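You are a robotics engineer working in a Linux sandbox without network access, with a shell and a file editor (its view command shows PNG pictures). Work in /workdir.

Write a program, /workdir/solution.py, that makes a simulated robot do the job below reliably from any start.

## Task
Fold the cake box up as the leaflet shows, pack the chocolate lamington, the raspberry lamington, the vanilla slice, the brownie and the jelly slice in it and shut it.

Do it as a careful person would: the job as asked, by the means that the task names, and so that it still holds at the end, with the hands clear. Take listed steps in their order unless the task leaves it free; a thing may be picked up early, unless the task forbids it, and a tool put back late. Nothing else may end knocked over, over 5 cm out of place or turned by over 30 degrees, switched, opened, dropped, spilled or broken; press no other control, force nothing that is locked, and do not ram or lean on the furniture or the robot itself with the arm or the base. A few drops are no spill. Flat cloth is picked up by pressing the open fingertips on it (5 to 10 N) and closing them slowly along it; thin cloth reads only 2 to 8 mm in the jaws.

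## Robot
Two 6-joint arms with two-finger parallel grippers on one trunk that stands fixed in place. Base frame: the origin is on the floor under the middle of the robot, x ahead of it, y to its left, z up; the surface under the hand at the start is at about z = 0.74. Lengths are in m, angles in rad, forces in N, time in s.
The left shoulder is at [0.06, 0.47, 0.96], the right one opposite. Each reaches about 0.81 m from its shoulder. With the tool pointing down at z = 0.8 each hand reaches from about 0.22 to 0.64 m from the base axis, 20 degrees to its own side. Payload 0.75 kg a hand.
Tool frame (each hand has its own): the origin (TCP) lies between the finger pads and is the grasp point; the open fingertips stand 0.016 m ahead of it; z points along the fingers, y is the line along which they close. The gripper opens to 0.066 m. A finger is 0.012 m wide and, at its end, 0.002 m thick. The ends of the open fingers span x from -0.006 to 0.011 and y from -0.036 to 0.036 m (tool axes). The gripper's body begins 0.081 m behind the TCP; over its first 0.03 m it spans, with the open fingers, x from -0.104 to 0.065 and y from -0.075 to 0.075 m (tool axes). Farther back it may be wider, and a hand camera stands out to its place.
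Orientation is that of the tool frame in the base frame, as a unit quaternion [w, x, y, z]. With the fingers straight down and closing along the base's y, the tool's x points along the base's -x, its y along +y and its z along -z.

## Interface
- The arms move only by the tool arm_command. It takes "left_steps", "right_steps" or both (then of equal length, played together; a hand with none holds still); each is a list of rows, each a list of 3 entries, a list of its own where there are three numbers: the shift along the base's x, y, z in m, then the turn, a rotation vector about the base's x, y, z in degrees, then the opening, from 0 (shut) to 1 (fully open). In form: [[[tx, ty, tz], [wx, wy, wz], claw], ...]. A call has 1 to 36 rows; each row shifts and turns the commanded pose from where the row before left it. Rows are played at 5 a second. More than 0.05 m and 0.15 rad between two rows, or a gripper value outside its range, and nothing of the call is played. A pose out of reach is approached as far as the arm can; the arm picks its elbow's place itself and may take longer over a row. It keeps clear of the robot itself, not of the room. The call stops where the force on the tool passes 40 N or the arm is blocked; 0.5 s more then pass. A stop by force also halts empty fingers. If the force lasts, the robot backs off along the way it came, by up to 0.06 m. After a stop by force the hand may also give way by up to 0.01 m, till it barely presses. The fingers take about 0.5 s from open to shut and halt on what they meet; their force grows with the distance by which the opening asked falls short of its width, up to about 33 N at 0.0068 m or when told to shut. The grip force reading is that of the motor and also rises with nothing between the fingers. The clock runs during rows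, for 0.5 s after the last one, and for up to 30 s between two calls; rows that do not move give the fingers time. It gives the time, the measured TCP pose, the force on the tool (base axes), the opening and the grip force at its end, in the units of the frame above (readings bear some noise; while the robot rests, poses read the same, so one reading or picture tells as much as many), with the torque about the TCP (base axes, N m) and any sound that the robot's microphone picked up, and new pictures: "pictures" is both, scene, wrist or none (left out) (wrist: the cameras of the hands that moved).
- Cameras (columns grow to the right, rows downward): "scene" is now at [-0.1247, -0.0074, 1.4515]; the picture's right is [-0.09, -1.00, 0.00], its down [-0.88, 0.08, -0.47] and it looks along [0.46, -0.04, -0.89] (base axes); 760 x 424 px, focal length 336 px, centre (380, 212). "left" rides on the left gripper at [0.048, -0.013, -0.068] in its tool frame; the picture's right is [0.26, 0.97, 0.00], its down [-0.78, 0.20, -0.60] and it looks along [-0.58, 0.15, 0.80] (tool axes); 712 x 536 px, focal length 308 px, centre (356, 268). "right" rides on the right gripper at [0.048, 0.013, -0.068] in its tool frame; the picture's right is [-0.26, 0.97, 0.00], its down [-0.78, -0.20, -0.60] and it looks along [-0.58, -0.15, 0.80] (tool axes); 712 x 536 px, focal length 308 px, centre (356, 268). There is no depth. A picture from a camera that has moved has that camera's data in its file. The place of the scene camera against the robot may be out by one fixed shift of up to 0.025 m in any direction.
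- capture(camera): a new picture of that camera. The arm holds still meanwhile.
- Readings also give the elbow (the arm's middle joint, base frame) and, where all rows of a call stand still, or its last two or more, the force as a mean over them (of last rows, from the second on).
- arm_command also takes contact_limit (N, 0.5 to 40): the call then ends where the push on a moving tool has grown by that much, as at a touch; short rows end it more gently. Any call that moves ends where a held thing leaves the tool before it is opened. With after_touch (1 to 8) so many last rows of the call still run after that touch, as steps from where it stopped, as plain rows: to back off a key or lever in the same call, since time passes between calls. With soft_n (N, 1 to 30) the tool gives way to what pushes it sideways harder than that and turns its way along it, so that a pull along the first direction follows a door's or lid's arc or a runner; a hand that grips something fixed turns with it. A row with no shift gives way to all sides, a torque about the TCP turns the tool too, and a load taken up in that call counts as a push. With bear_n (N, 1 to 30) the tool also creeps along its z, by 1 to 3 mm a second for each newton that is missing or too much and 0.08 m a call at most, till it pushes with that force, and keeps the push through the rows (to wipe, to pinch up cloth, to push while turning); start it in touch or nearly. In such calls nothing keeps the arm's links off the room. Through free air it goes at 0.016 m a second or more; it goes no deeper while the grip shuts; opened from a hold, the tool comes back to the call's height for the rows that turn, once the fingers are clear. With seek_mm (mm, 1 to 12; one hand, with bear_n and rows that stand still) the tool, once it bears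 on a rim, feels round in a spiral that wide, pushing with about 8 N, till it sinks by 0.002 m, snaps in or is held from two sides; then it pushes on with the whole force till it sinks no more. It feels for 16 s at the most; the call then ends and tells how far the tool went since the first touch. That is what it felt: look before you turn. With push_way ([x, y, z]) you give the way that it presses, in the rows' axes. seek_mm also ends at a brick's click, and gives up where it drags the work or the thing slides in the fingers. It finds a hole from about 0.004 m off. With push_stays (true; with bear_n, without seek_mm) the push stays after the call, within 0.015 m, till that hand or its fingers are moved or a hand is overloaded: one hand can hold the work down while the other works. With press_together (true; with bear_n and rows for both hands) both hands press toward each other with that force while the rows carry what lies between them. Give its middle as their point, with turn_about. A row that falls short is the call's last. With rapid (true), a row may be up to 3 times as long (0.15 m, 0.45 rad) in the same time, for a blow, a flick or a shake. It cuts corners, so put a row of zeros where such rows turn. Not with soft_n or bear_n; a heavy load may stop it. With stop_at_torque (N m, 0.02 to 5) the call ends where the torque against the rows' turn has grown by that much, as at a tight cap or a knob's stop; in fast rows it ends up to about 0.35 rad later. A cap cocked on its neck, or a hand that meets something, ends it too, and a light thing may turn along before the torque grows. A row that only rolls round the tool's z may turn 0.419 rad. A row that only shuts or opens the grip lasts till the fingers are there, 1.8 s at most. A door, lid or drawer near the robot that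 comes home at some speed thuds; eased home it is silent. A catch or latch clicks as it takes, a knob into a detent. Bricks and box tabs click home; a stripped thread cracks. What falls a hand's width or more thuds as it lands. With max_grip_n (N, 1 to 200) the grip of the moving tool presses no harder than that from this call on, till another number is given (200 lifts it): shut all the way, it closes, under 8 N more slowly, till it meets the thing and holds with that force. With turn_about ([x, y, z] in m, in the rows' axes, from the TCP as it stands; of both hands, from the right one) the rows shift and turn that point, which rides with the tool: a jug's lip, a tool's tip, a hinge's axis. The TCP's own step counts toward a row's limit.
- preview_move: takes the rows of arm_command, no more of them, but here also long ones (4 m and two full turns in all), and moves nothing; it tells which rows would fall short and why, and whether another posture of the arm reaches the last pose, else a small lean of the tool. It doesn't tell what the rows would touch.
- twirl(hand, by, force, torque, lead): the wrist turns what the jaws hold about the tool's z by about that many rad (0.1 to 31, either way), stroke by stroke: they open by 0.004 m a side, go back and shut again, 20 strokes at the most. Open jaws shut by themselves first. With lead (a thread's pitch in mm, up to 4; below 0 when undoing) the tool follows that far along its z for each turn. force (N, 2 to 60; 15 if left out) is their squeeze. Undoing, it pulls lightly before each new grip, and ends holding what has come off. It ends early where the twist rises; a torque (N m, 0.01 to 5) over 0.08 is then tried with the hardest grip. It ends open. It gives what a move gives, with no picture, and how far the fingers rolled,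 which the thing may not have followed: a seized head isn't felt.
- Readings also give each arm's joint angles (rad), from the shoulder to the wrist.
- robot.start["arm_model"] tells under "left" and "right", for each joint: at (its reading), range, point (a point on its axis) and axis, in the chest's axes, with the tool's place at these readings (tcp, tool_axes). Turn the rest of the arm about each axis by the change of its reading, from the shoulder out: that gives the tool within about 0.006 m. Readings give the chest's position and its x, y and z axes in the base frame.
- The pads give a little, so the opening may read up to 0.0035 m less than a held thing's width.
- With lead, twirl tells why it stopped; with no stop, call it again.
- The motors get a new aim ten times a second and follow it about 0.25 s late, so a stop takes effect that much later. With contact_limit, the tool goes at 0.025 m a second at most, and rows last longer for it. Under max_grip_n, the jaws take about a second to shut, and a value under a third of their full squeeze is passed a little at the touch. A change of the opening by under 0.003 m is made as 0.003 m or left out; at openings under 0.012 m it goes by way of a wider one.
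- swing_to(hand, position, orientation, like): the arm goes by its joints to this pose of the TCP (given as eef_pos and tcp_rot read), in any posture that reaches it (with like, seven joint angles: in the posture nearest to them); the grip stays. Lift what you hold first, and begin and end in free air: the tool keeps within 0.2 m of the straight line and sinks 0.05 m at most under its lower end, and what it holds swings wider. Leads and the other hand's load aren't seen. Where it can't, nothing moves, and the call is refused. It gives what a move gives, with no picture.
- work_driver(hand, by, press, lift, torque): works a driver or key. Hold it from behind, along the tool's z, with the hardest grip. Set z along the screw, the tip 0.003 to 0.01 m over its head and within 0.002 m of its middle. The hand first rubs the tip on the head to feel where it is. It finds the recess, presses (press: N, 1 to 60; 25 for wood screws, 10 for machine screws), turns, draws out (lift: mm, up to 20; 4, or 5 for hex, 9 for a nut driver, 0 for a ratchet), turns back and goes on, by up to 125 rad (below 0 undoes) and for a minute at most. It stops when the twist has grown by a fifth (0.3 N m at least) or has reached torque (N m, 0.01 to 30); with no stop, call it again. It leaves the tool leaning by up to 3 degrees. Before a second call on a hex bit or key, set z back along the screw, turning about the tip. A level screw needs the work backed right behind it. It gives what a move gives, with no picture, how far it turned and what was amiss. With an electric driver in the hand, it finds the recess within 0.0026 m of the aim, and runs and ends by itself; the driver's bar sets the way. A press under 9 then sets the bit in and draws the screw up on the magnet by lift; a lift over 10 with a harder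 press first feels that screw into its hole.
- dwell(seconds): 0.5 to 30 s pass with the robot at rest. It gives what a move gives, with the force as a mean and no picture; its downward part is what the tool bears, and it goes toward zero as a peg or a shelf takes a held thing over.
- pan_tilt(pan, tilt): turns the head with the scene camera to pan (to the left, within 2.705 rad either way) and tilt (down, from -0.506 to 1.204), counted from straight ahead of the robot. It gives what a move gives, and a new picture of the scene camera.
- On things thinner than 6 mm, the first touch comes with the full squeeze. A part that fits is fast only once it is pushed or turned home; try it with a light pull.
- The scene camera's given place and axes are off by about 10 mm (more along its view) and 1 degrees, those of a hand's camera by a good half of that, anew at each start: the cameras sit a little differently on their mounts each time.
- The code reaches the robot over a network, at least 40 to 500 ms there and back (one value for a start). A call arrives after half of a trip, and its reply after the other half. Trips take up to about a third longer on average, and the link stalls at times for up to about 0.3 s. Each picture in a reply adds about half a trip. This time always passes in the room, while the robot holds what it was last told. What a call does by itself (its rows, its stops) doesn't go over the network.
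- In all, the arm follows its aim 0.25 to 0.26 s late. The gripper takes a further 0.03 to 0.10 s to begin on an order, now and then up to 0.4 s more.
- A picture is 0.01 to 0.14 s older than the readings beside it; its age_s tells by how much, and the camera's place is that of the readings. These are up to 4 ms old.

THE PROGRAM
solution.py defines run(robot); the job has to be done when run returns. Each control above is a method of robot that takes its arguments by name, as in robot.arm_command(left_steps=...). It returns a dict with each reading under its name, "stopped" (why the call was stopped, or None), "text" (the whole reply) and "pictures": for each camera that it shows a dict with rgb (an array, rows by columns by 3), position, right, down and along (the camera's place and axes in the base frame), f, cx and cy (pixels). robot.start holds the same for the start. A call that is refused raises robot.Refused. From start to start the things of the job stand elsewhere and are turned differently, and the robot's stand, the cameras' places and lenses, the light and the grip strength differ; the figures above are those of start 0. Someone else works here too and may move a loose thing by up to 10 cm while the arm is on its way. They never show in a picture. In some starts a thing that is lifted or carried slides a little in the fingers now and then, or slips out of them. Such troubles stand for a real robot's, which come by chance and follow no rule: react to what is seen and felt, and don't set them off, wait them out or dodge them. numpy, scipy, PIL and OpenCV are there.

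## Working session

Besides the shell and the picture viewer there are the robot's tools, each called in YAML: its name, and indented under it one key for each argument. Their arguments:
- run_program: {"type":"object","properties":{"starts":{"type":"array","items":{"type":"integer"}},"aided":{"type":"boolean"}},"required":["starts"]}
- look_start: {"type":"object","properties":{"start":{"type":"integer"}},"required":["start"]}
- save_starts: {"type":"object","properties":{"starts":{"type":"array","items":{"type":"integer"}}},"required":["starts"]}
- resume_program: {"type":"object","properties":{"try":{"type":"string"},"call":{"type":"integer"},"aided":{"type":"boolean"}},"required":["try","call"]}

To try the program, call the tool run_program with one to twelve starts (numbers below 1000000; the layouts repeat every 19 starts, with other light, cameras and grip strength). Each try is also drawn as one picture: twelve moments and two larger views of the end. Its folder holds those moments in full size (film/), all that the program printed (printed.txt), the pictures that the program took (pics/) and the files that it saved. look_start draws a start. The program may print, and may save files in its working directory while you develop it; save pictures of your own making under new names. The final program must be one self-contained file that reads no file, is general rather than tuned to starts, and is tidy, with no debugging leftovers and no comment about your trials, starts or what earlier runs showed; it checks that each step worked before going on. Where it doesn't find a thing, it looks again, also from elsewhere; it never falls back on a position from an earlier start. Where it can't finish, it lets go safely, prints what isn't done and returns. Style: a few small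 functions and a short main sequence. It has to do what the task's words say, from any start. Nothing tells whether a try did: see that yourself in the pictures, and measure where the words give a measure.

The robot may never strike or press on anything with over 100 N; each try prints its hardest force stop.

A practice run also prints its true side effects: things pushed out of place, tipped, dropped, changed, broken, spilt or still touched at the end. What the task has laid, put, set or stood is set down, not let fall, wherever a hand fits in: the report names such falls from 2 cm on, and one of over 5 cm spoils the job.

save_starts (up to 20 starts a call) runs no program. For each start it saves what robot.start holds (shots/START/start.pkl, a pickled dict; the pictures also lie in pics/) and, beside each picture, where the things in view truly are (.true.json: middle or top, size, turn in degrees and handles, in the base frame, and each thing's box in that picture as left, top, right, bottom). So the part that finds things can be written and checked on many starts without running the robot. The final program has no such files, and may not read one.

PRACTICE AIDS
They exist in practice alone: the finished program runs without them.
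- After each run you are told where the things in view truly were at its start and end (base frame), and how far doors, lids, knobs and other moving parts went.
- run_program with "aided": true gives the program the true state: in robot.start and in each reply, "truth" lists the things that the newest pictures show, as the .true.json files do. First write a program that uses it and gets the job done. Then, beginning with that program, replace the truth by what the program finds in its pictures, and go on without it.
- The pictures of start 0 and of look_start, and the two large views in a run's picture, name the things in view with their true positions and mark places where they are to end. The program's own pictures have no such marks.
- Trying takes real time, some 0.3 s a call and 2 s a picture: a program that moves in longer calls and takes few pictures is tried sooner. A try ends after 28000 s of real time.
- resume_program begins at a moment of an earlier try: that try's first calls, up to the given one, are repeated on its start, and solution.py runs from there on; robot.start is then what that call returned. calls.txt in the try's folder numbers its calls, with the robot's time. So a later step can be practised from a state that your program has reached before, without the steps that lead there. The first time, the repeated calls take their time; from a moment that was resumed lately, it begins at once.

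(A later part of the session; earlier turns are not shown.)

View /workdir/m1.png

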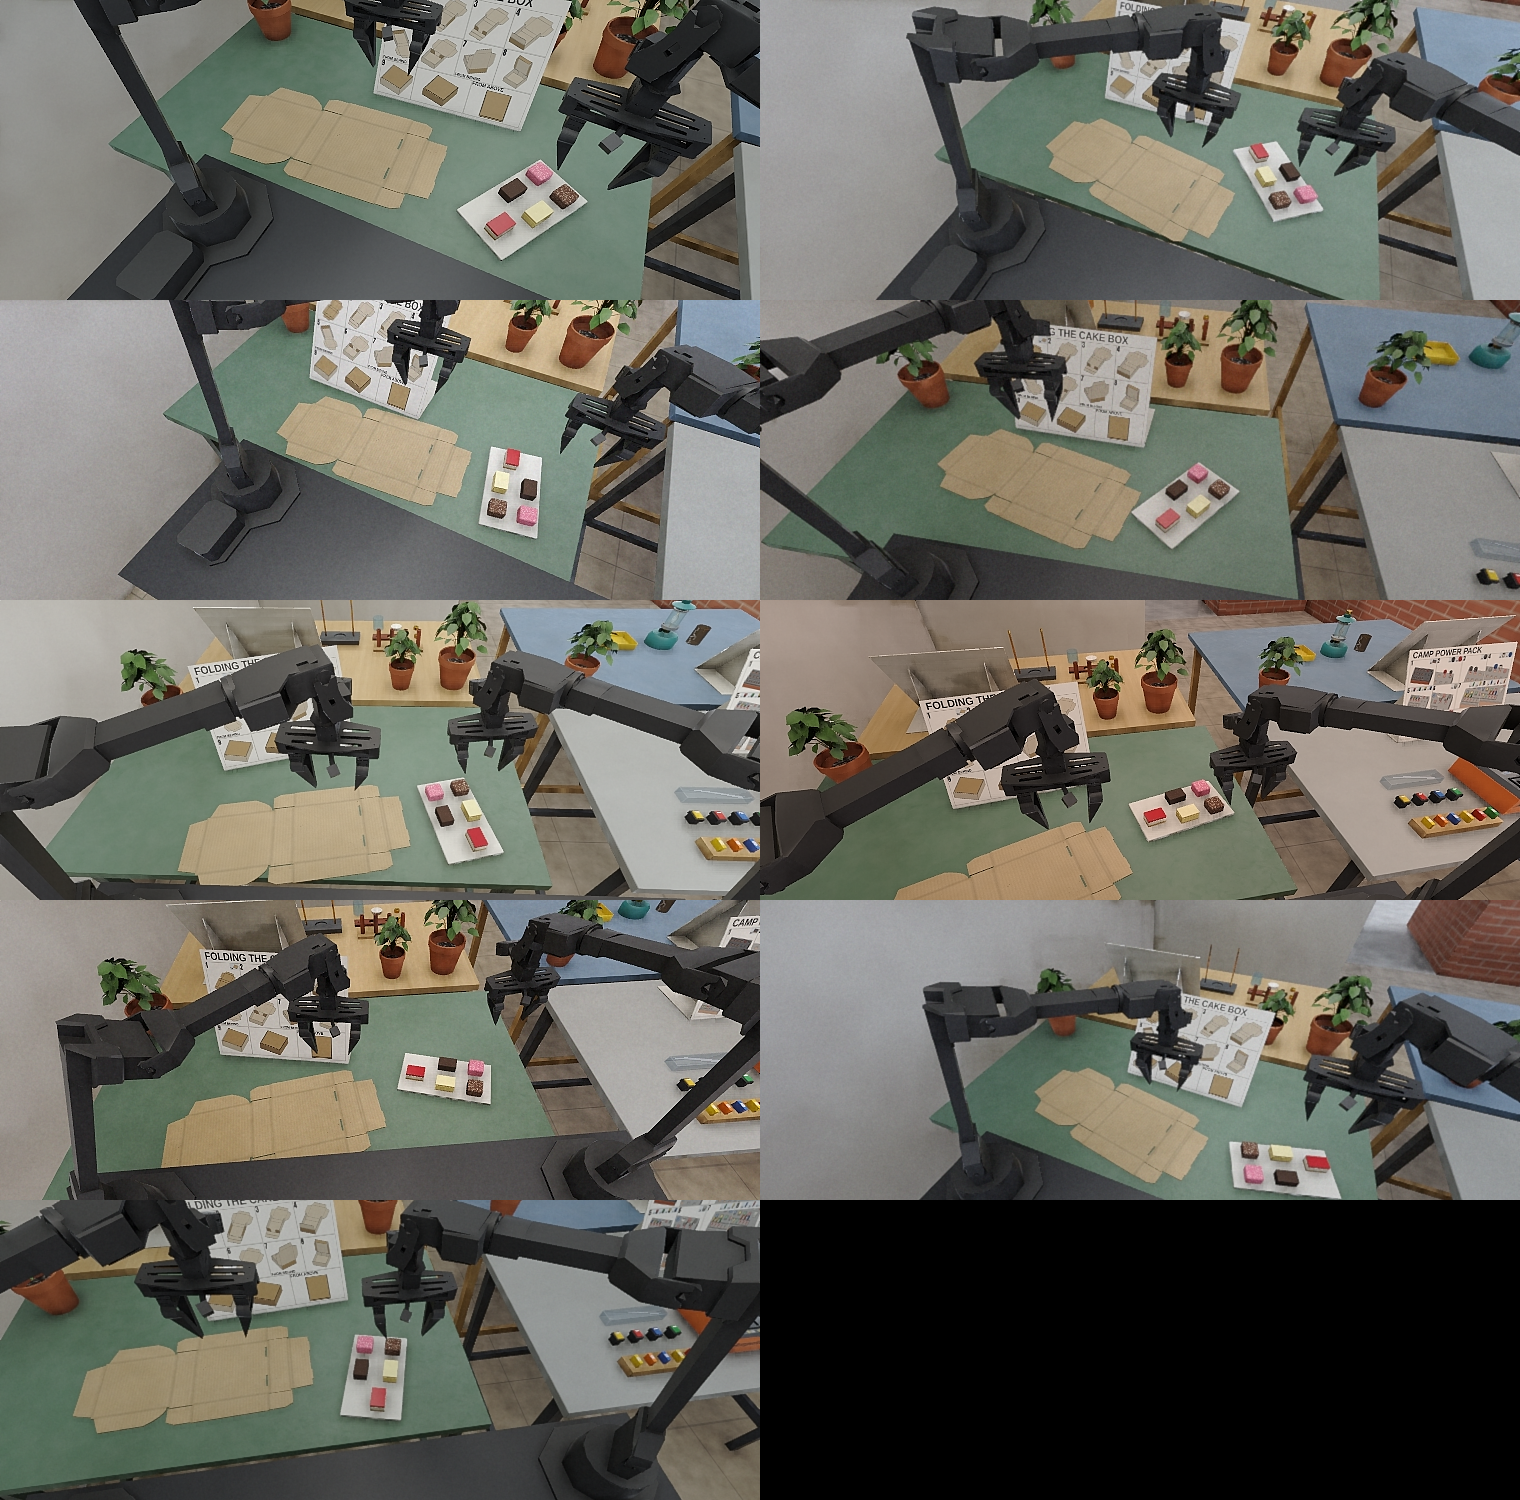

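```bash
cd /workdir; cat > solution.py <<'E'
import numpy as np, pickle
from scipy.spatial.transform import Rotation as Rot
def quat(q): return Rot.from_quat([q[1],q[2],q[3],q[0]])
DOWN=Rot.from_matrix(np.diag([-1.,1,-1]))
class B:
    def __init__(s,robot):
        s.r=robot; s.last=robot.start
        s.cmd={h:[np.array(s.last[h+'_eef_pos']),quat(s.last[h+'_tcp_rot']),1.0] for h in('left','right')}
    def go(s,h,p,R,g=1.0,**k):
        p0,R0,g0=s.cmd[h]; d=np.array(p)-p0; w=(R*R0.inv()).as_rotvec()
        n=int(max(1,np.ceil(np.linalg.norm(d)/0.03),np.ceil(np.linalg.norm(w)/0.12)))
        rows=[[list(d/n),list(np.degrees(w/n)),g]]*n
        s.last=s.r.arm_command(**{h+'_steps':rows},**k); s.cmd[h]=[np.array(p),R,g]
        print(s.last['text']); return s.last
def run(robot):
    b=B(robot)
    print([x for x in dir(robot) if x[0]!='_'])
    print(robot.start.get('truth'))
    b.go('right',[0.35,-0.3,1.0],DOWN)
    for y,z in[(0.38,0.97),(0.22,0.97),(0.38,0.88),(0.22,0.88)]:
        r=b.go('left',[0.50,y,z],Rot.from_euler('y',-55,degrees=True)*DOWN,pictures='wrist')
    for y in(0.6,0.45,0.27,0.1):
        r=b.go('left',[0.36,y,0.9],Rot.from_euler('y',-10,degrees=True)*DOWN,pictures='wrist')
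    print(r.keys())
    print(r.get('truth'))
    b.go('left',[0.3,0.7,1.1],DOWN)
    robot.pan_tilt(pan=0.4,tilt=0.8)
    print(robot.preview_move(left_steps=[[[0.5,0,0],[0,0,0],1]]))
E
```

```text
(no output)
```

run_program:
  starts: [4]
  aided: true

```text
start 4: the program ran to its end; ended at 28 s after 12 calls; force stops 0; side effects: none; picture: runs/002_start4/film.png
truly, at the start (base frame, m): cake box middle [0.328, 0.269, 0.741], turned 0.0 degrees; chocolate lamington middle [0.514, -0.019, 0.764], turned 176.0 degrees; cake box inside top [0.328, 0.271, 0.743], turned 0.0 degrees; raspberry lamington middle [0.437, -0.014, 0.764], turned 176.0 degrees; vanilla slice middle [0.508, -0.104, 0.763], turned 176.0 degrees; brownie middle [0.431, -0.099, 0.762], turned 176.0 degrees; jelly slice middle [0.478, -0.192, 0.763], turned 176.0 degrees; cake board middle [0.47, -0.101, 0.745], turned 176.0 degrees; cake box right side middle [0.446, 0.269, 0.741], turned to 0.0 degrees (shut 90.0, open 0.0); leaflet middle [0.649, 0.306, 0.873], turned -96.0 degrees; cake box right back ear middle [0.446, 0.392, 0.741], turned to 0.0 degrees (shut 90.0, open 0.0); cake box back wall middle [0.328, 0.392, 0.741], turned to -0.0 degrees (shut 90.0, open 0.0); cake box right front ear middle [0.446, 0.146, 0.741], turned to -0.0 degrees (shut 90.0, open 0.0); cake box front wall middle [0.328, 0.146, 0.741], turned to -0.0 degrees (shut 90.0, open 0.0); cake box wall top middle [0.328, 0.116, 0.741], turned to -0.0 degrees (shut 90.0, open 0.0); cake box right lid wing middle [0.436, 0.514, 0.741], turned to 0.0 degrees (shut 90.0, open 0.0)
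truly, at the end (base frame, m): cake box middle [0.328, 0.269, 0.741], turned 0.0 degrees; chocolate lamington middle [0.514, -0.019, 0.764], turned 176.0 degrees; cake box inside top [0.328, 0.271, 0.743], turned 0.0 degrees; raspberry lamington middle [0.437, -0.014, 0.764], turned 176.0 degrees; vanilla slice middle [0.508, -0.104, 0.763], turned 176.0 degrees; brownie middle [0.431, -0.099, 0.762], turned 176.0 degrees; jelly slice middle [0.478, -0.192, 0.763], turned 176.0 degrees; cake board middle [0.47, -0.101, 0.745], turned 176.0 degrees; cake box lid flap middle [0.328, 0.624, 0.741], turned to 0.0 degrees (shut 90.0, open 0.0); cake box lid middle [0.328, 0.51, 0.741], turned to 0.0 degrees (shut 90.0, open 0.0); cake box left lid wing middle [0.22, 0.514, 0.741], turned to 0.0 degrees (shut 90.0, open 0.0); cake box right lid wing middle [0.436, 0.514, 0.741], turned to 0.0 degrees (shut 90.0, open 0.0)
truly, parts that move: cake box right side turns from 90 (shut) to 0 (open) degrees: 0 at the start, 0 to 0 on the way, 0 at the end; cake box right back ear turns from 90 (shut) to 0 (open) degrees: 0 at the start, 0 to 0 on the way, 0 at the end; cake box back wall turns from 90 (shut) to 0 (open) degrees: -0 at the start, -0 to -0 on the way, -0 at the end; cake box right front ear turns from 90 (shut) to 0 (open) degrees: -0 at the start, -0 to -0 on the way, -0 at the end; cake box front wall turns from 90 (shut) to 0 (open) degrees: -0 at the start, -0 to -0 on the way, -0 at the end; cake box wall top turns from 90 (shut) to 0 (open) degrees: -0 at the start, -0 to -0 on the way, -0 at the end; cake box right lid wing turns from 90 (shut) to 0 (open) degrees: 0 at the start, 0 to 0 on the way, 0 at the end; cake box left side turns from 90 (shut)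 to 0 (open) degrees: 0 at the start, 0 to 0 on the way, 0 at the end
lbow: [0.099, -0.447, 1.262]
left joints allow a turn about the tool's z of: [2.269, -3.665]
chest position: [-0.0002, 0.0, 0.9601]
chest axes: [[1.0, 0.0, 0.0], [0.0, 1.0, 0.0], [0.0, 0.0, 1.0]]
head pan, tilt: [0.175, 0.918]
{'stopped': None, 'text': 'left hand would fall short: row 1 (row 1: the arm is stretched; short by 0.296 m and 0.0 rad; no clear posture reaches the last pose from here)', 'left hand would fall short': 'row 1 (row 1: the arm is stretched; short by 0.296 m and 0.0 rad; no clear posture reaches the last pose from here)', 'truth': [{'name': 'cake box', 'centre': [0.328, 0.269, 0.741], 'size': [0.183, 0.193, 0.003], 'yaw': 0.0, 'tilt': 0, 'foot_top_z': [0.74, 0.743]}, {'name': 'chocolate lamington', 'centre': [0.514, -0.019, 0.764], 'size': [0.044, 0.044, 0.028], 'yaw': 176.0, 'tilt': 0, 'foot_top_z': [0.75, 0.778]}, {'name': 'cake box inside', 'top': [0.328, 0.271, 0.743], 'size': [0.156, 0.156], 'yaw': 0.0}, {'name': 'raspberry lamington', 'centre': [0.437, -0.014, 0.764], 'size': [0.044, 0.044, 0.028], 'yaw': 176.0, 'tilt': 0, 'foot_top_z': [0.75, 0.778]}, {'name': 'vanilla slice', 'centre': [0.508, -0.104, 0.763], 'size': [0.036, 0.054, 0.027], 'yaw': 176.0, 'tilt': 0, 'foot_top_z': [0.75, 0.777]}, {'name': 'brownie', 'centre': [0.431, -0.099, 0.762], 'size': [0.036, 0.054, 0.024], 'yaw': 176.0, 'tilt': 0, 'foot_top_z': [0.75, 0.774]}, {'name': 'jelly slice', 'centre': [0.478, -0.192, 0.763], 'size': [0.036, 0.054, 0.026], 'yaw': 176.0, 'tilt': 0, 'foot_top_z': [0.75, 0.776]}, {'name': 'cake board', 'centre': [0.47, -0.101, 0.745], 'size': [0.15, 0.27, 0.01], 'yaw': 176.0, 'tilt': 0, 'foot_top_z': [0.74, 0.75]}, {'name': 'cake box lid flap', 'centre': [0.328, 0.624, 0.741], 'handles':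 [[0.328, 0.639, 0.741]], 'moves': 'turns', 'axis': [1.0, 0.0, 0.0], 'pivot': [0.328, 0.602, 0.741], 'now': 0.0, 'shut_open': [90.0, 0.0]}, {'name': 'cake box lid', 'centre': [0.328, 0.51, 0.741], 'moves': 'turns', 'axis': [1.0, 0.0, 0.0], 'pivot': [0.328, 0.419, 0.741], 'now': 0.0, 'shut_open': [90.0, 0.0]}, {'name': 'cake box left lid wing', 'centre': [0.22, 0.514, 0.741], 'handles': [[0.204, 0.526, 0.741]], 'moves': 'turns', 'axis': [0.0, 1.0, 0.0], 'pivot': [0.241, 0.51, 0.741], 'now': 0.0, 'shut_open': [90.0, 0.0]}, {'name': 'cake box right lid wing', 'centre': [0.436, 0.514, 0.741], 'handles': [[0.452, 0.526, 0.741]], 'moves': 'turns', 'axis': [0.0, -1.0, 0.0], 'pivot': [0.415, 0.51, 0.741], 'now': 0.0, 'shut_open': [90.0, 0.0]}], 'pictures': {}}
```

```bash
cd /workdir; ls -R runs/; cat runs/002_start4/calls.txt | cut -c1-250; head -c 6000 runs/002_start4/printed.txt | cut -c1-400
```

```text
runs/:
002_start4

runs/002_start4:
calls.txt
film
film.png
pics
printed.txt
solution.py

runs/002_start4/film:
00_0s.png
01_7s.png
02_7s.png
03_15s.png
04_15s.png
05_20s.png
06_20s.png
07_26s.png
08_26s.png
09_27s.png
10_27s.png
11_28s.png

runs/002_start4/pics:
000_left.json
000_left.png
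000_right.json
000_right.png
000_scene.json
000_scene.png
002_left.json
002_left.png
003_left.json
003_left.png
005_left.json
005_left.png
006_left.json
006_left.png
007_left.json
007_left.png
009_left.json
009_left.png
010_left.json
010_left.png
011_left.json
011_left.png
015_scene.json
015_scene.png
1 1.9 s arm_command
2 4.6 s arm_command
3 6.6 s arm_command
4 8.9 s arm_command
5 10.9 s arm_command
6 14.6 s arm_command
7 16.4 s arm_command
8 18.4 s arm_command
9 20.5 s arm_command
10 25.7 s arm_command
11 27.1 s pan_tilt
12 27.4 s preview_move
['Refused', 'start']
[{'name': 'cake box', 'centre': [0.328, 0.269, 0.741], 'size': [0.183, 0.193, 0.003], 'yaw': 0.0, 'tilt': 0, 'foot_top_z': [0.74, 0.743]}, {'name': 'chocolate lamington', 'centre': [0.514, -0.019, 0.764], 'size': [0.044, 0.044, 0.028], 'yaw': 176.0, 'tilt': 0, 'foot_top_z': [0.75, 0.778]}, {'name': 'cake box inside', 'top': [0.328, 0.271, 0.743], 'size': [0.156, 0.156], 'yaw': 0.0}, {'name': 'rasp
time_s: 1.9
left_eef_pos: [0.4298, 0.2943, 0.9966]
left_tcp_rot: [-0.004, 0.002, 1.0, 0.003]
left_force: [0.3, -0.2, -0.4]
left_wrist_torque: [-0.03, 0.06, -0.02]
left_width: 0.0661
left_grasp_force: 0.0
left_joint angles: [0.445, 0.19, 0.0, 1.538, -0.002, 1.426, 0.44]
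left_elbow: [0.164, 0.42, 1.2429]
right_eef_pos: [0.3526, -0.2976, 1.001]
right_tcp_rot: [-0.004, 0.002, 1.0, -0.001]
right_force: [4.3, 3.1, 0.9]
right_wrist_torque: [-0.12, 0.07, -0.03]
right_width: 0.0661
right_grasp_force: 0.3
right_joint angles: [0.532, -0.04, 0.0, 1.817, 0.002, 1.372, 0.534]
right_elbow: [0.101, -0.446, 1.262]
right joints allow a turn about the tool's z of: [2.443, -3.491]
chest position: [-0.0002, 0.0, 0.9601]
chest axes: [[1.0, 0.0, 0.0], [0.0, 1.0, 0.0], [0.0, 0.0, 1.0]]
head pan, tilt: [0.175, 0.918]
time_s: 4.6
left_eef_pos: [0.5001, 0.3791, 0.9727]
left_tcp_rot: [0.463, 0.0, 0.886, -0.003]
left_force: [2.1, -1.3, 0.7]
left_wrist_torque: [0.06, 0.01, 0.16]
left_width: 0.0661
left_grasp_force: 0.0
left_joint angles: [0.316, -0.042, 0.0, 2.236, -1.546, 0.255, 1.731]
left_elbow: [0.105, 0.455, 1.2621]
right_eef_pos: [0.3519, -0.2977, 1.0006]
right_tcp_rot: [-0.004, 0.002, 1.0, -0.001]
right_force: [4.7, 4.0, 0.5]
right_wrist_torque: [-0.1, 0.1, -0.03]
right_width: 0.0661
right_grasp_force: 0.0
right_joint angles: [0.532, -0.042, 0.0, 1.82, 0.002, 1.372, 0.534]
right_elbow: [0.101, -0.446, 1.262]
left joints allow a turn about the tool's z of: [4.712, -1.222]
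chest position: [-0.0002, 0.0, 0.9601]
chest axes: [[1.0, 0.0, 0.0], [0.0, 1.0, 0.0], [0.0, 0.0, 1.0]]
head pan, tilt: [0.175, 0.918]
time_s: 6.6
left_eef_pos: [0.4974, 0.2212, 0.9689]
left_tcp_rot: [0.463, 0.005, 0.887, 0.0]
left_force: [-3.1, 3.2, 0.1]
left_wrist_torque: [-0.02, -0.03, -0.12]
left_width: 0.0661
left_grasp_force: 0.1
left_joint angles: [0.737, 0.19, 0.0, 1.943, -1.288, 0.606, 1.698]
left_elbow: [0.145, 0.3931, 1.2428]
right_eef_pos: [0.3517, -0.2979, 1.0006]
right_tcp_rot: [-0.004, 0.002, 1.0, -0.001]
right_force: [5.3, 2.3, 1.2]
right_wrist_torque: [-0.09, 0.03, -0.01]
right_width: 0.0661
right_grasp_force: 0.0
right_joint angles: [0.532, -0.042, 0.0, 1.82, 0.002, 1.372, 0.534]
right_elbow: [0.0999, -0.446, 1.2619]
left joints allow a turn about the tool's z of: [4.712, -1.222]
chest position: [-0.0002, 0.0, 0.9601]
chest axes: [[1.0, 0.0, 0.0], [0.0, 1.0, 0.0], [0.0, 0.0, 1.0]]
head pan, tilt: [0.175, 0.918]
time_s: 8.9
left_eef_pos: [0.5001, 0.3789, 0.8837]
left_tcp_rot: [0.465, -0.001, 0.885, -0.004]
left_force: [0.9, 0.2, 3.1]
left_wrist_torque: [-0.04, 0.17, -0.01]
left_width: 0.0661
left_grasp_force: 0.0
left_joint angles: [0.316, 0.197, 0.0, 2.33, -2.464, 0.412, 2.697]
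left_elbow: [0.1709, 0.4341, 1.243]
right_eef_pos: [0.3515, -0.298, 1.0006]
right_tcp_rot: [-0.004, 0.002, 1.0, -0.001]
right_force: [4.8, 3.4, -0.1]
right_wrist_torque: [-0.05, 0.04, 0.01]
right_width: 0.0661
right_grasp_force: 0.2
right_joint angles: [0.531, -0.044, 0.0, 1.822, 0.002, 1.372, 0.534]
right_elbow: [0.0999, -0.446, 1.2619]
left joints allow a turn about the tool's z of: [5.76, -0.349]
chest position: [-0.0002, 0.0, 0.9601]
chest axes: [[1.0, 0.0, 0.0], [0.0, 1.0, 0.0], [0.0, 0.0, 1.0]]
head pan, tilt: [0.175, 0.918]
time_s: 10.9
left_eef_pos: [0.4969, 0.2218, 0.8791]
left_tcp_rot: [0.462, 0.006, 0.887, 0.0]
left_force: [-3.2, 3.6, 1.3]
left_wrist_
```

View /workdir/runs/002_start4/film.png

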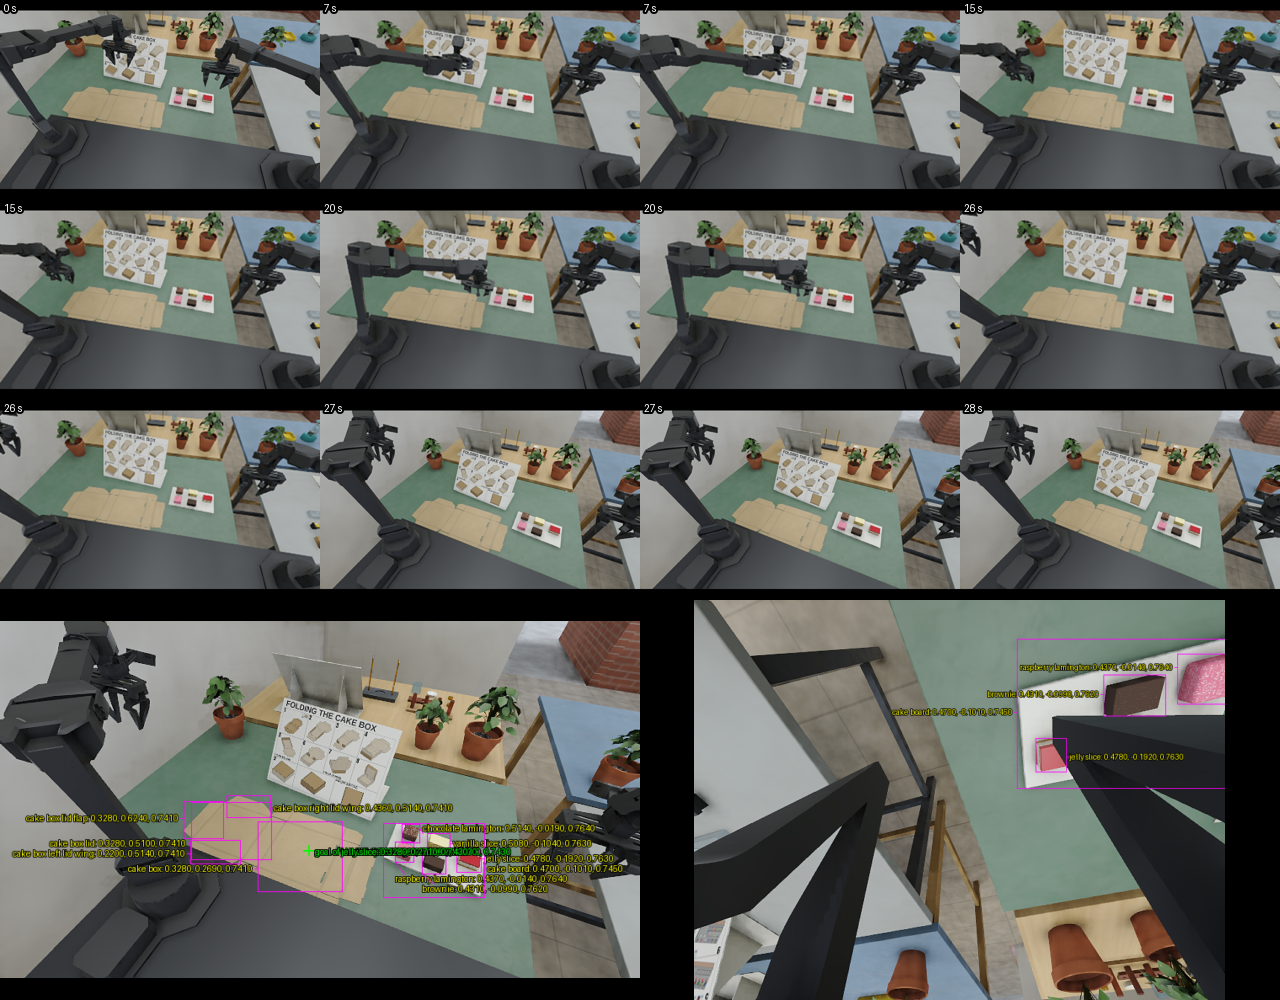

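```bash
cd /workdir; cat > mont.py <<'E'
import sys,numpy as np,cv2
# usage: mont.py out cols rot scale files...
out,cols,rot,sc=sys.argv[1],int(sys.argv[2]),int(sys.argv[3]),float(sys.argv[4])
ims=[]
for f in sys.argv[5:]:
    im=cv2.imread(f)
    if rot and 'scene' not in f: im=im[::-1,::-1].copy()
    im=cv2.resize(im,None,fx=sc,fy=sc,interpolation=cv2.INTER_CUBIC if sc>1 else cv2.INTER_AREA)
    cv2.putText(im,f.split('/')[-1],(5,18),0,0.6,(0,255,255),2); ims.append(im)
H=max(i.shape[0] for i in ims);W=max(i.shape[1] for i in ims)
ims=[cv2.copyMakeBorder(i,0,H-i.shape[0],0,W-i.shape[1],0) for i in ims]
while len(ims)%cols: ims.append(ims[0]*0)
cv2.imwrite(out,np.vstack([np.hstack(ims[i:i+cols]) for i in range(0,len(ims),cols)]))
E
P=runs/002_start4/pics; python3 mont.py a.png 2 1 1 $P/00[2356]_left.png;python3 mont.py b.png 2 1 1 $P/00[79]_left.png $P/01[01]_left.png
```

```text
(no output)
```

View /workdir/a.png

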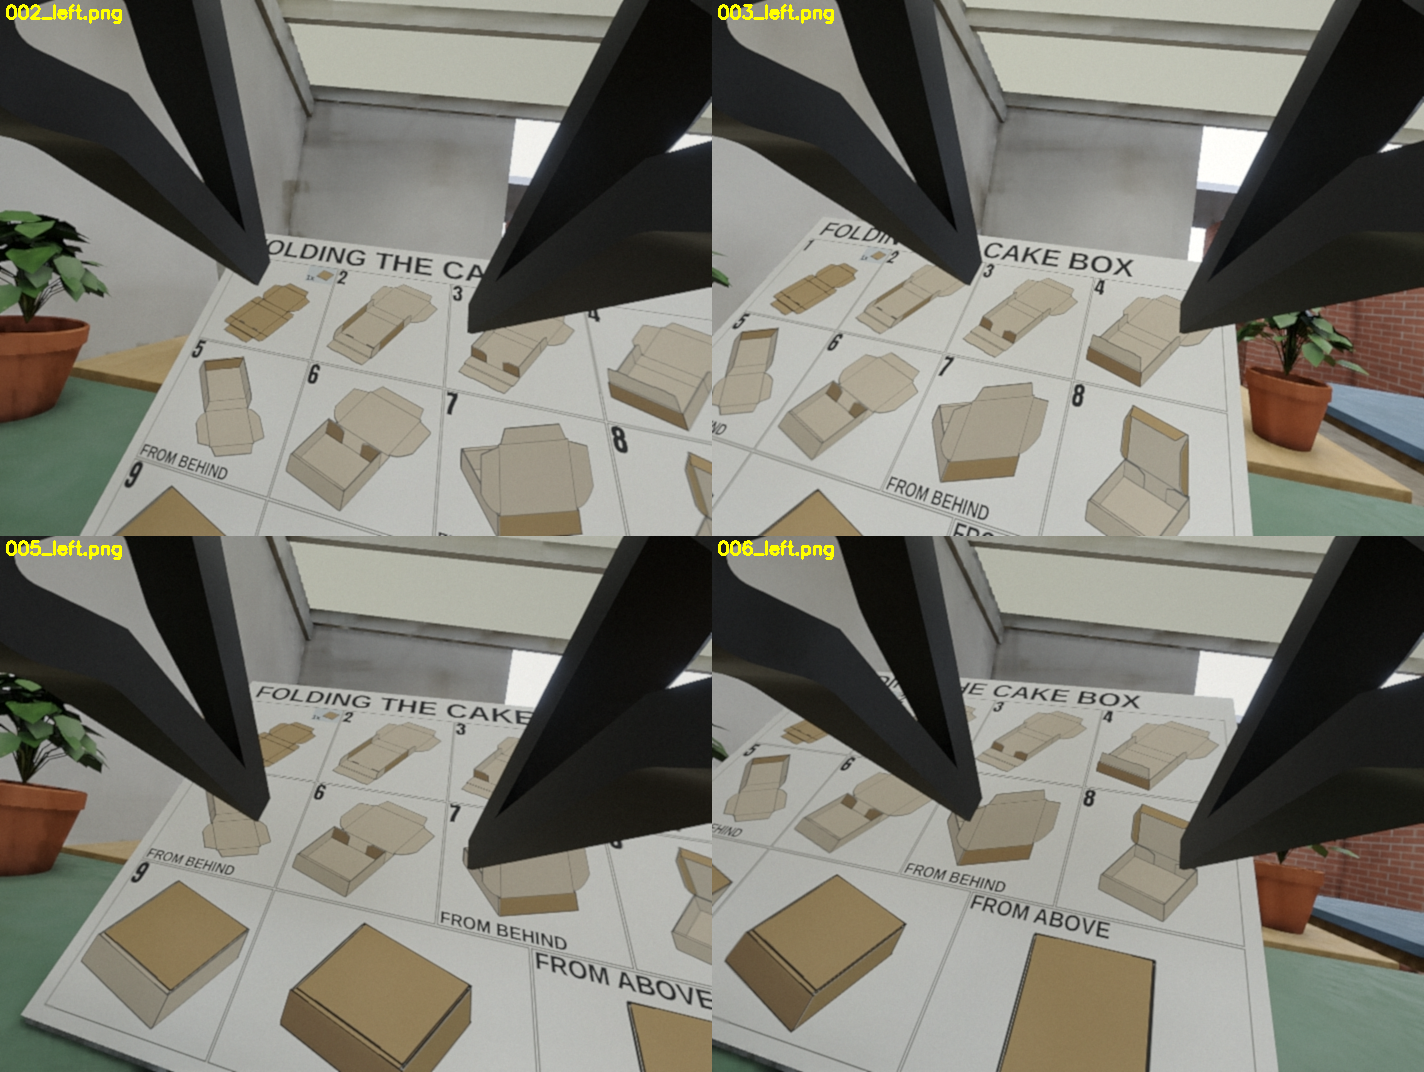

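View /workdir/b.png

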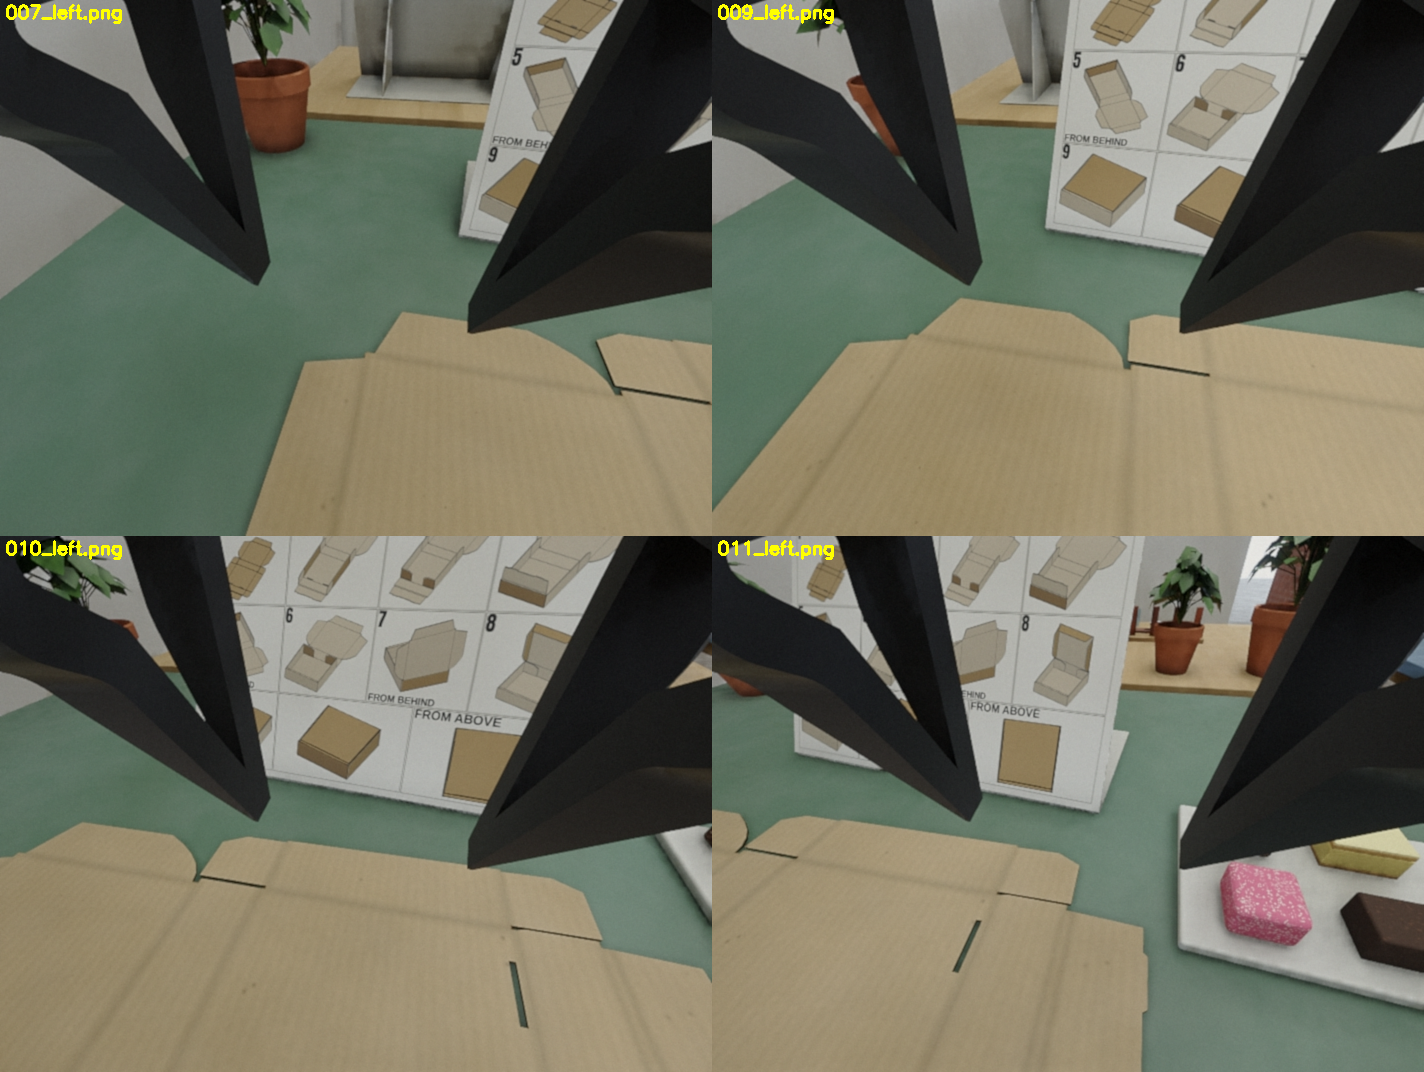

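```bash
cd /workdir; pip list 2>/dev/null | head -30
cat > xlib.py <<'E'
import numpy as np, pickle, time
from scipy.spatial.transform import Rotation as Rot
np.set_printoptions(precision=1,suppress=True,linewidth=200)
def quat(q): return Rot.from_quat([q[1],q[2],q[3],q[0]])
def RX(a): return Rot.from_euler('x',a,degrees=True)
def RY(a): return Rot.from_euler('y',a,degrees=True)
def RZ(a): return Rot.from_euler('z',a,degrees=True)
DOWN=Rot.from_matrix(np.diag([-1.,1,-1]))
V=lambda *a: np.array(a,float)
SHORT={'right side':'RS','left side':'LS','front wall':'FW','wall top':'WT','inner wall':'IW','back wall':'BW','lid':'LID','lid flap':'FL','right front ear':'RFE','left front ear':'LFE','right back ear':'RBE','left back ear':'LBE','right lid wing':'RW','left lid wing':'LW'}
class B:
    def __init__(s,robot):
        s.r=robot; s.last=robot.start; s.n=0
        s.cmd={h:[np.array(s.last[h+'_eef_pos']),quat(s.last[h+'_tcp_rot']),min(1,s.last[h+'_width']/0.066)] for h in('left','right')}
        s.T={}; s.upd()
    def upd(s):
        s.seen=[]
        for t in s.last.get('truth',[]): s.T[t['name']]=t; s.seen.append(t['name'])
    def box(s):
        t=s.T['cake box']; return np.array(t['centre'][:2]+[0.74]),RZ(t['yaw'])
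    def W(s,x,y,z):
        c,R=s.frame; return c+R.apply(V(x,y,z)/1000)
    def rows(s,h,wps,step,ang):
        p0,R0,g0=s.cmd[h]; rows=[]
        for p,R,g in wps:
            d=np.array(p)-p0; w=(R*R0.inv()).as_rotvec()
            n=int(max(1,np.ceil(np.linalg.norm(d)/step-1e-6),np.ceil(np.linalg.norm(w)/ang)))
            rows+=[[list(d/n),list(np.degrees(w/n)),float(g0+(g-g0)*(i+1)/n)] for i in range(n)]
            p0,R0,g0=np.array(p),R,g
        s.cmd[h]=[p0,R0,g0]
        return rows
    def path(s,left=None,right=None,step=0.03,ang=0.12,tag='',**k):
        rows={h:s.rows(h,w,step,ang) for h,w in(('left',left),('right',right)) if w}
        n=max(len(r) for r in rows.values())
        for h,r in rows.items(): r+=[[[0,0,0],[0,0,0],s.cmd[h][2]]]*(n-len(r))
        for i in range(0,n,36):
            kk=dict(k)
            if i+36<n: kk.pop('pictures',None)
            s.last=s.r.arm_command(**{h+'_steps':r[i:i+36] for h,r in rows.items()},**kk); s.n+=1
            if s.last['stopped']: break
        s.upd(); s.log(tag,list(rows)); return s.last
    def go(s,h,p,R=None,g=None,**k):
        return s.path(**{h:[(p,R if R is not None else s.cmd[h][1],g if g is not None else s.cmd[h][2])]},**k)
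    def pos(s,h): return np.array(s.last[h+'_eef_pos'])
    def rot(s,h): return quat(s.last[h+'_tcp_rot'])
    def log(s,tag,hs):
        o=f'{s.n} {tag} '
        for h in hs:
            c,R=getattr(s,'frame',(V(0,0,0),RZ(0)))
            o+=f"{h[0]}: p{R.inv().apply(s.pos(h)-c)*1000} e{R.inv().apply(s.pos(h)-s.cmd[h][0])*1000} F{R.inv().apply(s.last[h+'_force'])} w{s.last[h+'_width']*1000:.1f} "
        t=s.T.get('cake box')
        if t:
            c,R=getattr(s,'frame',(V(0,0,0),RZ(0)))
            o+=f"box{R.inv().apply(np.array(t['centre'])-c)*1000} y{t['yaw']:.0f} t{t['tilt']} "
        o+=' '.join(f"{SHORT[n[9:]]}={s.T[n]['now']:.0f}" for n in s.seen if n[9:] in SHORT and abs(s.T[n]['now'])>0.5)
        if s.last['stopped']: o+=' STOP:'+str(s.last['stopped'])
        for k,v in s.last.items():
            if 'sound' in k or 'heard' in k or 'short' in k: o+=f' {k}:{v}'
        print(o)
    def cap(s,cam):
        r=s.r.capture(camera=cam); s.n+=1
        s.last={**s.last,**r}; s.upd(); return r
E
cat > exp.py <<'E'
def run(robot):
    b=B(robot); b.frame=b.box(); c,Rb=b.frame
    # look at the grippers
    b.path(left=[(V(.35,.12,.95),RX(-60)*DOWN,1)],right=[(V(.35,-.16,.9),DOWN,1)],pictures='both')
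    b.path(right=[(V(.35,-.16,.9),RZ(90)*DOWN,1)],left=[(V(.35,.12,.95),RZ(-90)*RY(-60)*DOWN,1)],pictures='both')
    b.path(right=[(V(.35,-.16,.9),RZ(0)*DOWN,1)],left=[(V(.35,.12,.95),RZ(-90)*RY(-60)*DOWN,1)],pictures='both')
    b.path(right=[(V(.35,-.16,.9),RZ(90)*DOWN,0)],left=[(V(.35,.12,.95),RZ(-90)*RY(-60)*DOWN,0)],pictures='both')
    b.path(right=[(V(.35,-.25,.95),DOWN,1)],left=[(b.W(0,0,100),Rb*DOWN,0)],pictures='both')
    b.go('left',b.W(0,0,35),step=0.01)
    for z in (30,26,23,21,19,17,15,13,10,7):
        b.go('left',b.W(0,0,z),tag=f'z{z}')
    for x in (5,10,20,30):
        b.go('left',b.W(x,0,7),step=0.005,tag=f'x{x}')
    b.cap('left');b.cap('scene')
    b.go('left',b.W(30,0,40),step=0.01)
    b.go('left',b.W(30,0,0),step=0.004,contact_limit=4,tag='cl')
    print(b.last['text'])
    p=b.cmd['left'][0]
    b.go('left',p,tag='zero')
    b.go('left',p+V(0,0,.02),tag='up20')
    b.go('left',p+V(0,0,.05),tag='up50')
E
cat xlib.py exp.py > solution.py
```

```text
(no output)
```

run_program:
  starts: [14]
  aided: true

```text
start 14: the program ran to its end; ended at 39 s after 27 calls; force stops 0; side effects: none; picture: runs/003_start14/film.png
truly, at the start (base frame, m): cake box middle [0.388, 0.159, 0.741], turned 10.0 degrees; chocolate lamington middle [0.528, -0.206, 0.764], turned 105.0 degrees; cake box inside top [0.387, 0.161, 0.743], turned 10.0 degrees; raspberry lamington middle [0.509, -0.132, 0.764], turned 105.0 degrees; vanilla slice middle [0.446, -0.228, 0.763], turned 105.0 degrees; brownie middle [0.426, -0.153, 0.762], turned 105.0 degrees; jelly slice middle [0.353, -0.229, 0.763], turned 105.0 degrees; cake board middle [0.436, -0.191, 0.745], turned 105.0 degrees; cake box inner wall middle [0.42, -0.02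, 0.741], turned to -0.0 degrees (shut 90.0, open 0.0); cake box left side middle [0.271, 0.138, 0.741], turned to 0.0 degrees (shut 90.0, open 0.0); cake box left front ear middle [0.293, 0.018, 0.741], turned to -0.0 degrees (shut 90.0, open 0.0); cake box wall top middle [0.415, 0.008, 0.741], turned to -0.0 degrees (shut 90.0, open 0.0); cake box front wall middle [0.41, 0.038, 0.741], turned to -0.0 degrees (shut 90.0, open 0.0); cake box left back ear middle [0.25, 0.259, 0.741], turned to 0.0 degrees (shut 90.0, open 0.0); cake box back wall middle [0.366, 0.28, 0.741], turned to -0.0 degrees (shut 90.0, open 0.0); cake box right front ear middle [0.526, 0.06, 0.741], turned to -0.0 degrees (shut 90.0, open 0.0)
truly, at the end (base frame, m): cake box middle [0.409, 0.153, 0.742], turned 10.0 degrees; chocolate lamington middle [0.528, -0.206, 0.764], turned 105.0 degrees; cake box inside top [0.409, 0.155, 0.743], turned 10.0 degrees; raspberry lamington middle [0.509, -0.132, 0.764], turned 105.0 degrees; vanilla slice middle [0.446, -0.228, 0.763], turned 105.0 degrees; brownie middle [0.426, -0.153, 0.762], turned 105.0 degrees; jelly slice middle [0.353, -0.229, 0.763], turned 105.0 degrees; cake box back wall middle [0.387, 0.275, 0.741], turned to -0.0 degrees (shut 90.0, open 0.0); cake box right side middle [0.525, 0.174, 0.742], turned to 0.0 degrees (shut 90.0, open 0.0); cake box left side middle [0.293, 0.133, 0.742], turned to 0.0 degrees (shut 90.0, open 0.0); cake box front wall middle [0.431, 0.032, 0.742], turned to 0.0 degrees (shut 90.0, open 0.0); cake box right back ear middle [0.504, 0.295, 0.742], turned to 0.0 degrees (shut 90.0, open 0.0); cake box wall top middle [0.436, 0.003, 0.742], turned to 0.0 degrees (shut 90.0, open 0.0); cake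 box left back ear middle [0.271, 0.253, 0.742], turned to 0.1 degrees (shut 90.0, open 0.0); cake box right front ear middle [0.547, 0.054, 0.742], turned to 0.0 degrees (shut 90.0, open 0.0); cake box left front ear middle [0.315, 0.012, 0.742], turned to 0.0 degrees (shut 90.0, open 0.0)
truly, parts that move: cake box inner wall turns from 90 (shut) to 0 (open) degrees: -0 at the start, -0 to -0 on the way, -0 at the end; cake box left side turns from 90 (shut) to 0 (open) degrees: 0 at the start, 0 to 0 on the way, 0 at the end; cake box left front ear turns from 90 (shut) to 0 (open) degrees: -0 at the start, -0 to -0 on the way, 0 at the end; cake box wall top turns from 90 (shut) to 0 (open) degrees: -0 at the start, -0 to -0 on the way, 0 at the end; cake box front wall turns from 90 (shut) to 0 (open) degrees: -0 at the start, -0 to -0 on the way, 0 at the end; cake box left back ear turns from 90 (shut) to 0 (open) degrees: 0 at the start, 0 to 0.1 on the way, 0.1 at the end; cake box back wall turns from 90 (shut) to 0 (open) degrees: -0 at the start, -0 to -0 on the way, -0 at the end; cake box right front ear turns from 90 (shut) to 0 (open) degrees: -0 at the start, -0 to -0 on the way, 0 at the end
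x[0. 0. 1.] y10 t0 
12 z17 l: p[-3.1  1.4 21.1] e[-3.1  1.4  4.1] F[-0.5 -0.8  2.2] w0.0 box[0. 0. 1.] y10 t0 
13 z15 l: p[-3.1  1.4 20.6] e[-3.1  1.4  5.6] F[-1.4  2.1  7.1] w0.0 box[0. 0. 1.] y10 t0 
14 z13 l: p[-2.8  1.4 20.4] e[-2.8  1.4  7.4] F[-2.9  4.2 13.5] w0.0 box[0. 0. 1.] y10 t0 
15 z10 l: p[-2.6  1.2 20.4] e[-2.6  1.2 10.4] F[-4.9  5.4 17.2] w0.0 box[0. 0. 1.] y10 t0 
16 z7 l: p[-2.2  0.8 20.6] e[-2.2  0.8 13.6] F[-5.7  7.3 21.9] w0.0 box[0. 0. 1.] y10 t0 
17 x5 l: p[-0.9 -1.  20.6] e[-5.9 -1.  13.6] F[-10.6  10.9  23.8] w0.0 box[ 1.6 -2.3  1. ] y10 t0 
18 x10 l: p[ 1.7 -2.9 20.5] e[-8.3 -2.9 13.5] F[-10.6  10.5  23.7] w0.0 box[ 4.4 -3.8  1. ] y10 t0 
19 x20 l: p[ 8.2 -7.1 20.4] e[-11.8  -7.1  13.4] F[-11.9   8.1  21.8] w0.0 box[10.8 -8.   1. ] y10 t0 
20 x30 l: p[ 15.1 -10.4  20.6] e[-14.9 -10.4  13.6] F[-11.4   6.6  21.3] w0.0 box[ 17.3 -11.2   1. ] y10 t0 
23  l: p[25.3  6.7 30.4] e[-4.7  6.7 -9.6] F[ 1.6 -2.  -4.6] w0.0 box[19.8 -8.6  2. ] y10 t0 
24 cl l: p[28.   3.3 20.7] e[-2.   3.3 20.7] F[-1.3  1.8  0.2] w0.0 box[19.6 -9.6  2. ] y10 t0  STOP:stopped in row 8 (left hand): the force on the tool changed by as much as was asked; the commanded pose now lies on the row's line, as far along as the tool got
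time_s: 36.3
left_eef_pos: [0.415, 0.1671, 0.7607]
left_tcp_rot: [-0.002, -0.087, 0.996, -0.003]
left_force: [-1.6, 1.5, 0.2]
left_wrist_torque: [-0.13, -0.17, -0.02]
left_width: 0.0
left_grasp_force: 16.3
left_joint angles: [0.703, 0.689, 0.0, 1.581, 0.009, 0.869, 0.873]
left_elbow: [0.24, 0.3171, 1.154]
right_eef_pos: [0.3483, -0.2503, 0.9479]
right_tcp_rot: [-0.003, -0.003, 1.0, -0.001]
right_force: [1.1, 1.1, -0.1]
right_wrist_torque: [0.0, 0.06, -0.03]
right_width: 0.0658
right_grasp_force: 0.0
right_joint angles: [0.649, 0.079, 0.0, 1.855, 0.002, 1.211, 0.641]
right_elbow: [0.1262, -0.42, 1.254]
left joints allow a turn about the tool's z of: [3.84, -2.094]
chest position: [-0.0002, 0.0, 0.96]
chest axes: [[1.0, 0.0, 0.0], [0.0, 1.0, 0.0], [0.0, 0.0, 1.0]]
head pan, tilt: [0.054, 0.923]
stopped in row 8 (left hand): the force on the tool changed by as much as was asked; the commanded pose now lies on the row's line, as far along as the tool got
25 zero l: p[28.   3.4 20.7] e[-2.   3.4 20.7] F[ 1.  -2.2  0.3] w0.0 box[19.6 -9.6  2. ] y10 t0 
26 up20 l: p[26.   5.8 32.1] e[-4.   5.8 12.1] F[ 2.9 -3.6 -3.8] w0.0 box[19.6 -9.6  2. ] y10 t0 
27 up50 l: p[24.2  7.9 60.1] e[-5.8  7.9 10.1] F[-0.8  1.  -3.5] w0.0 box[19.6 -9.6  2. ] y10 t0
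```

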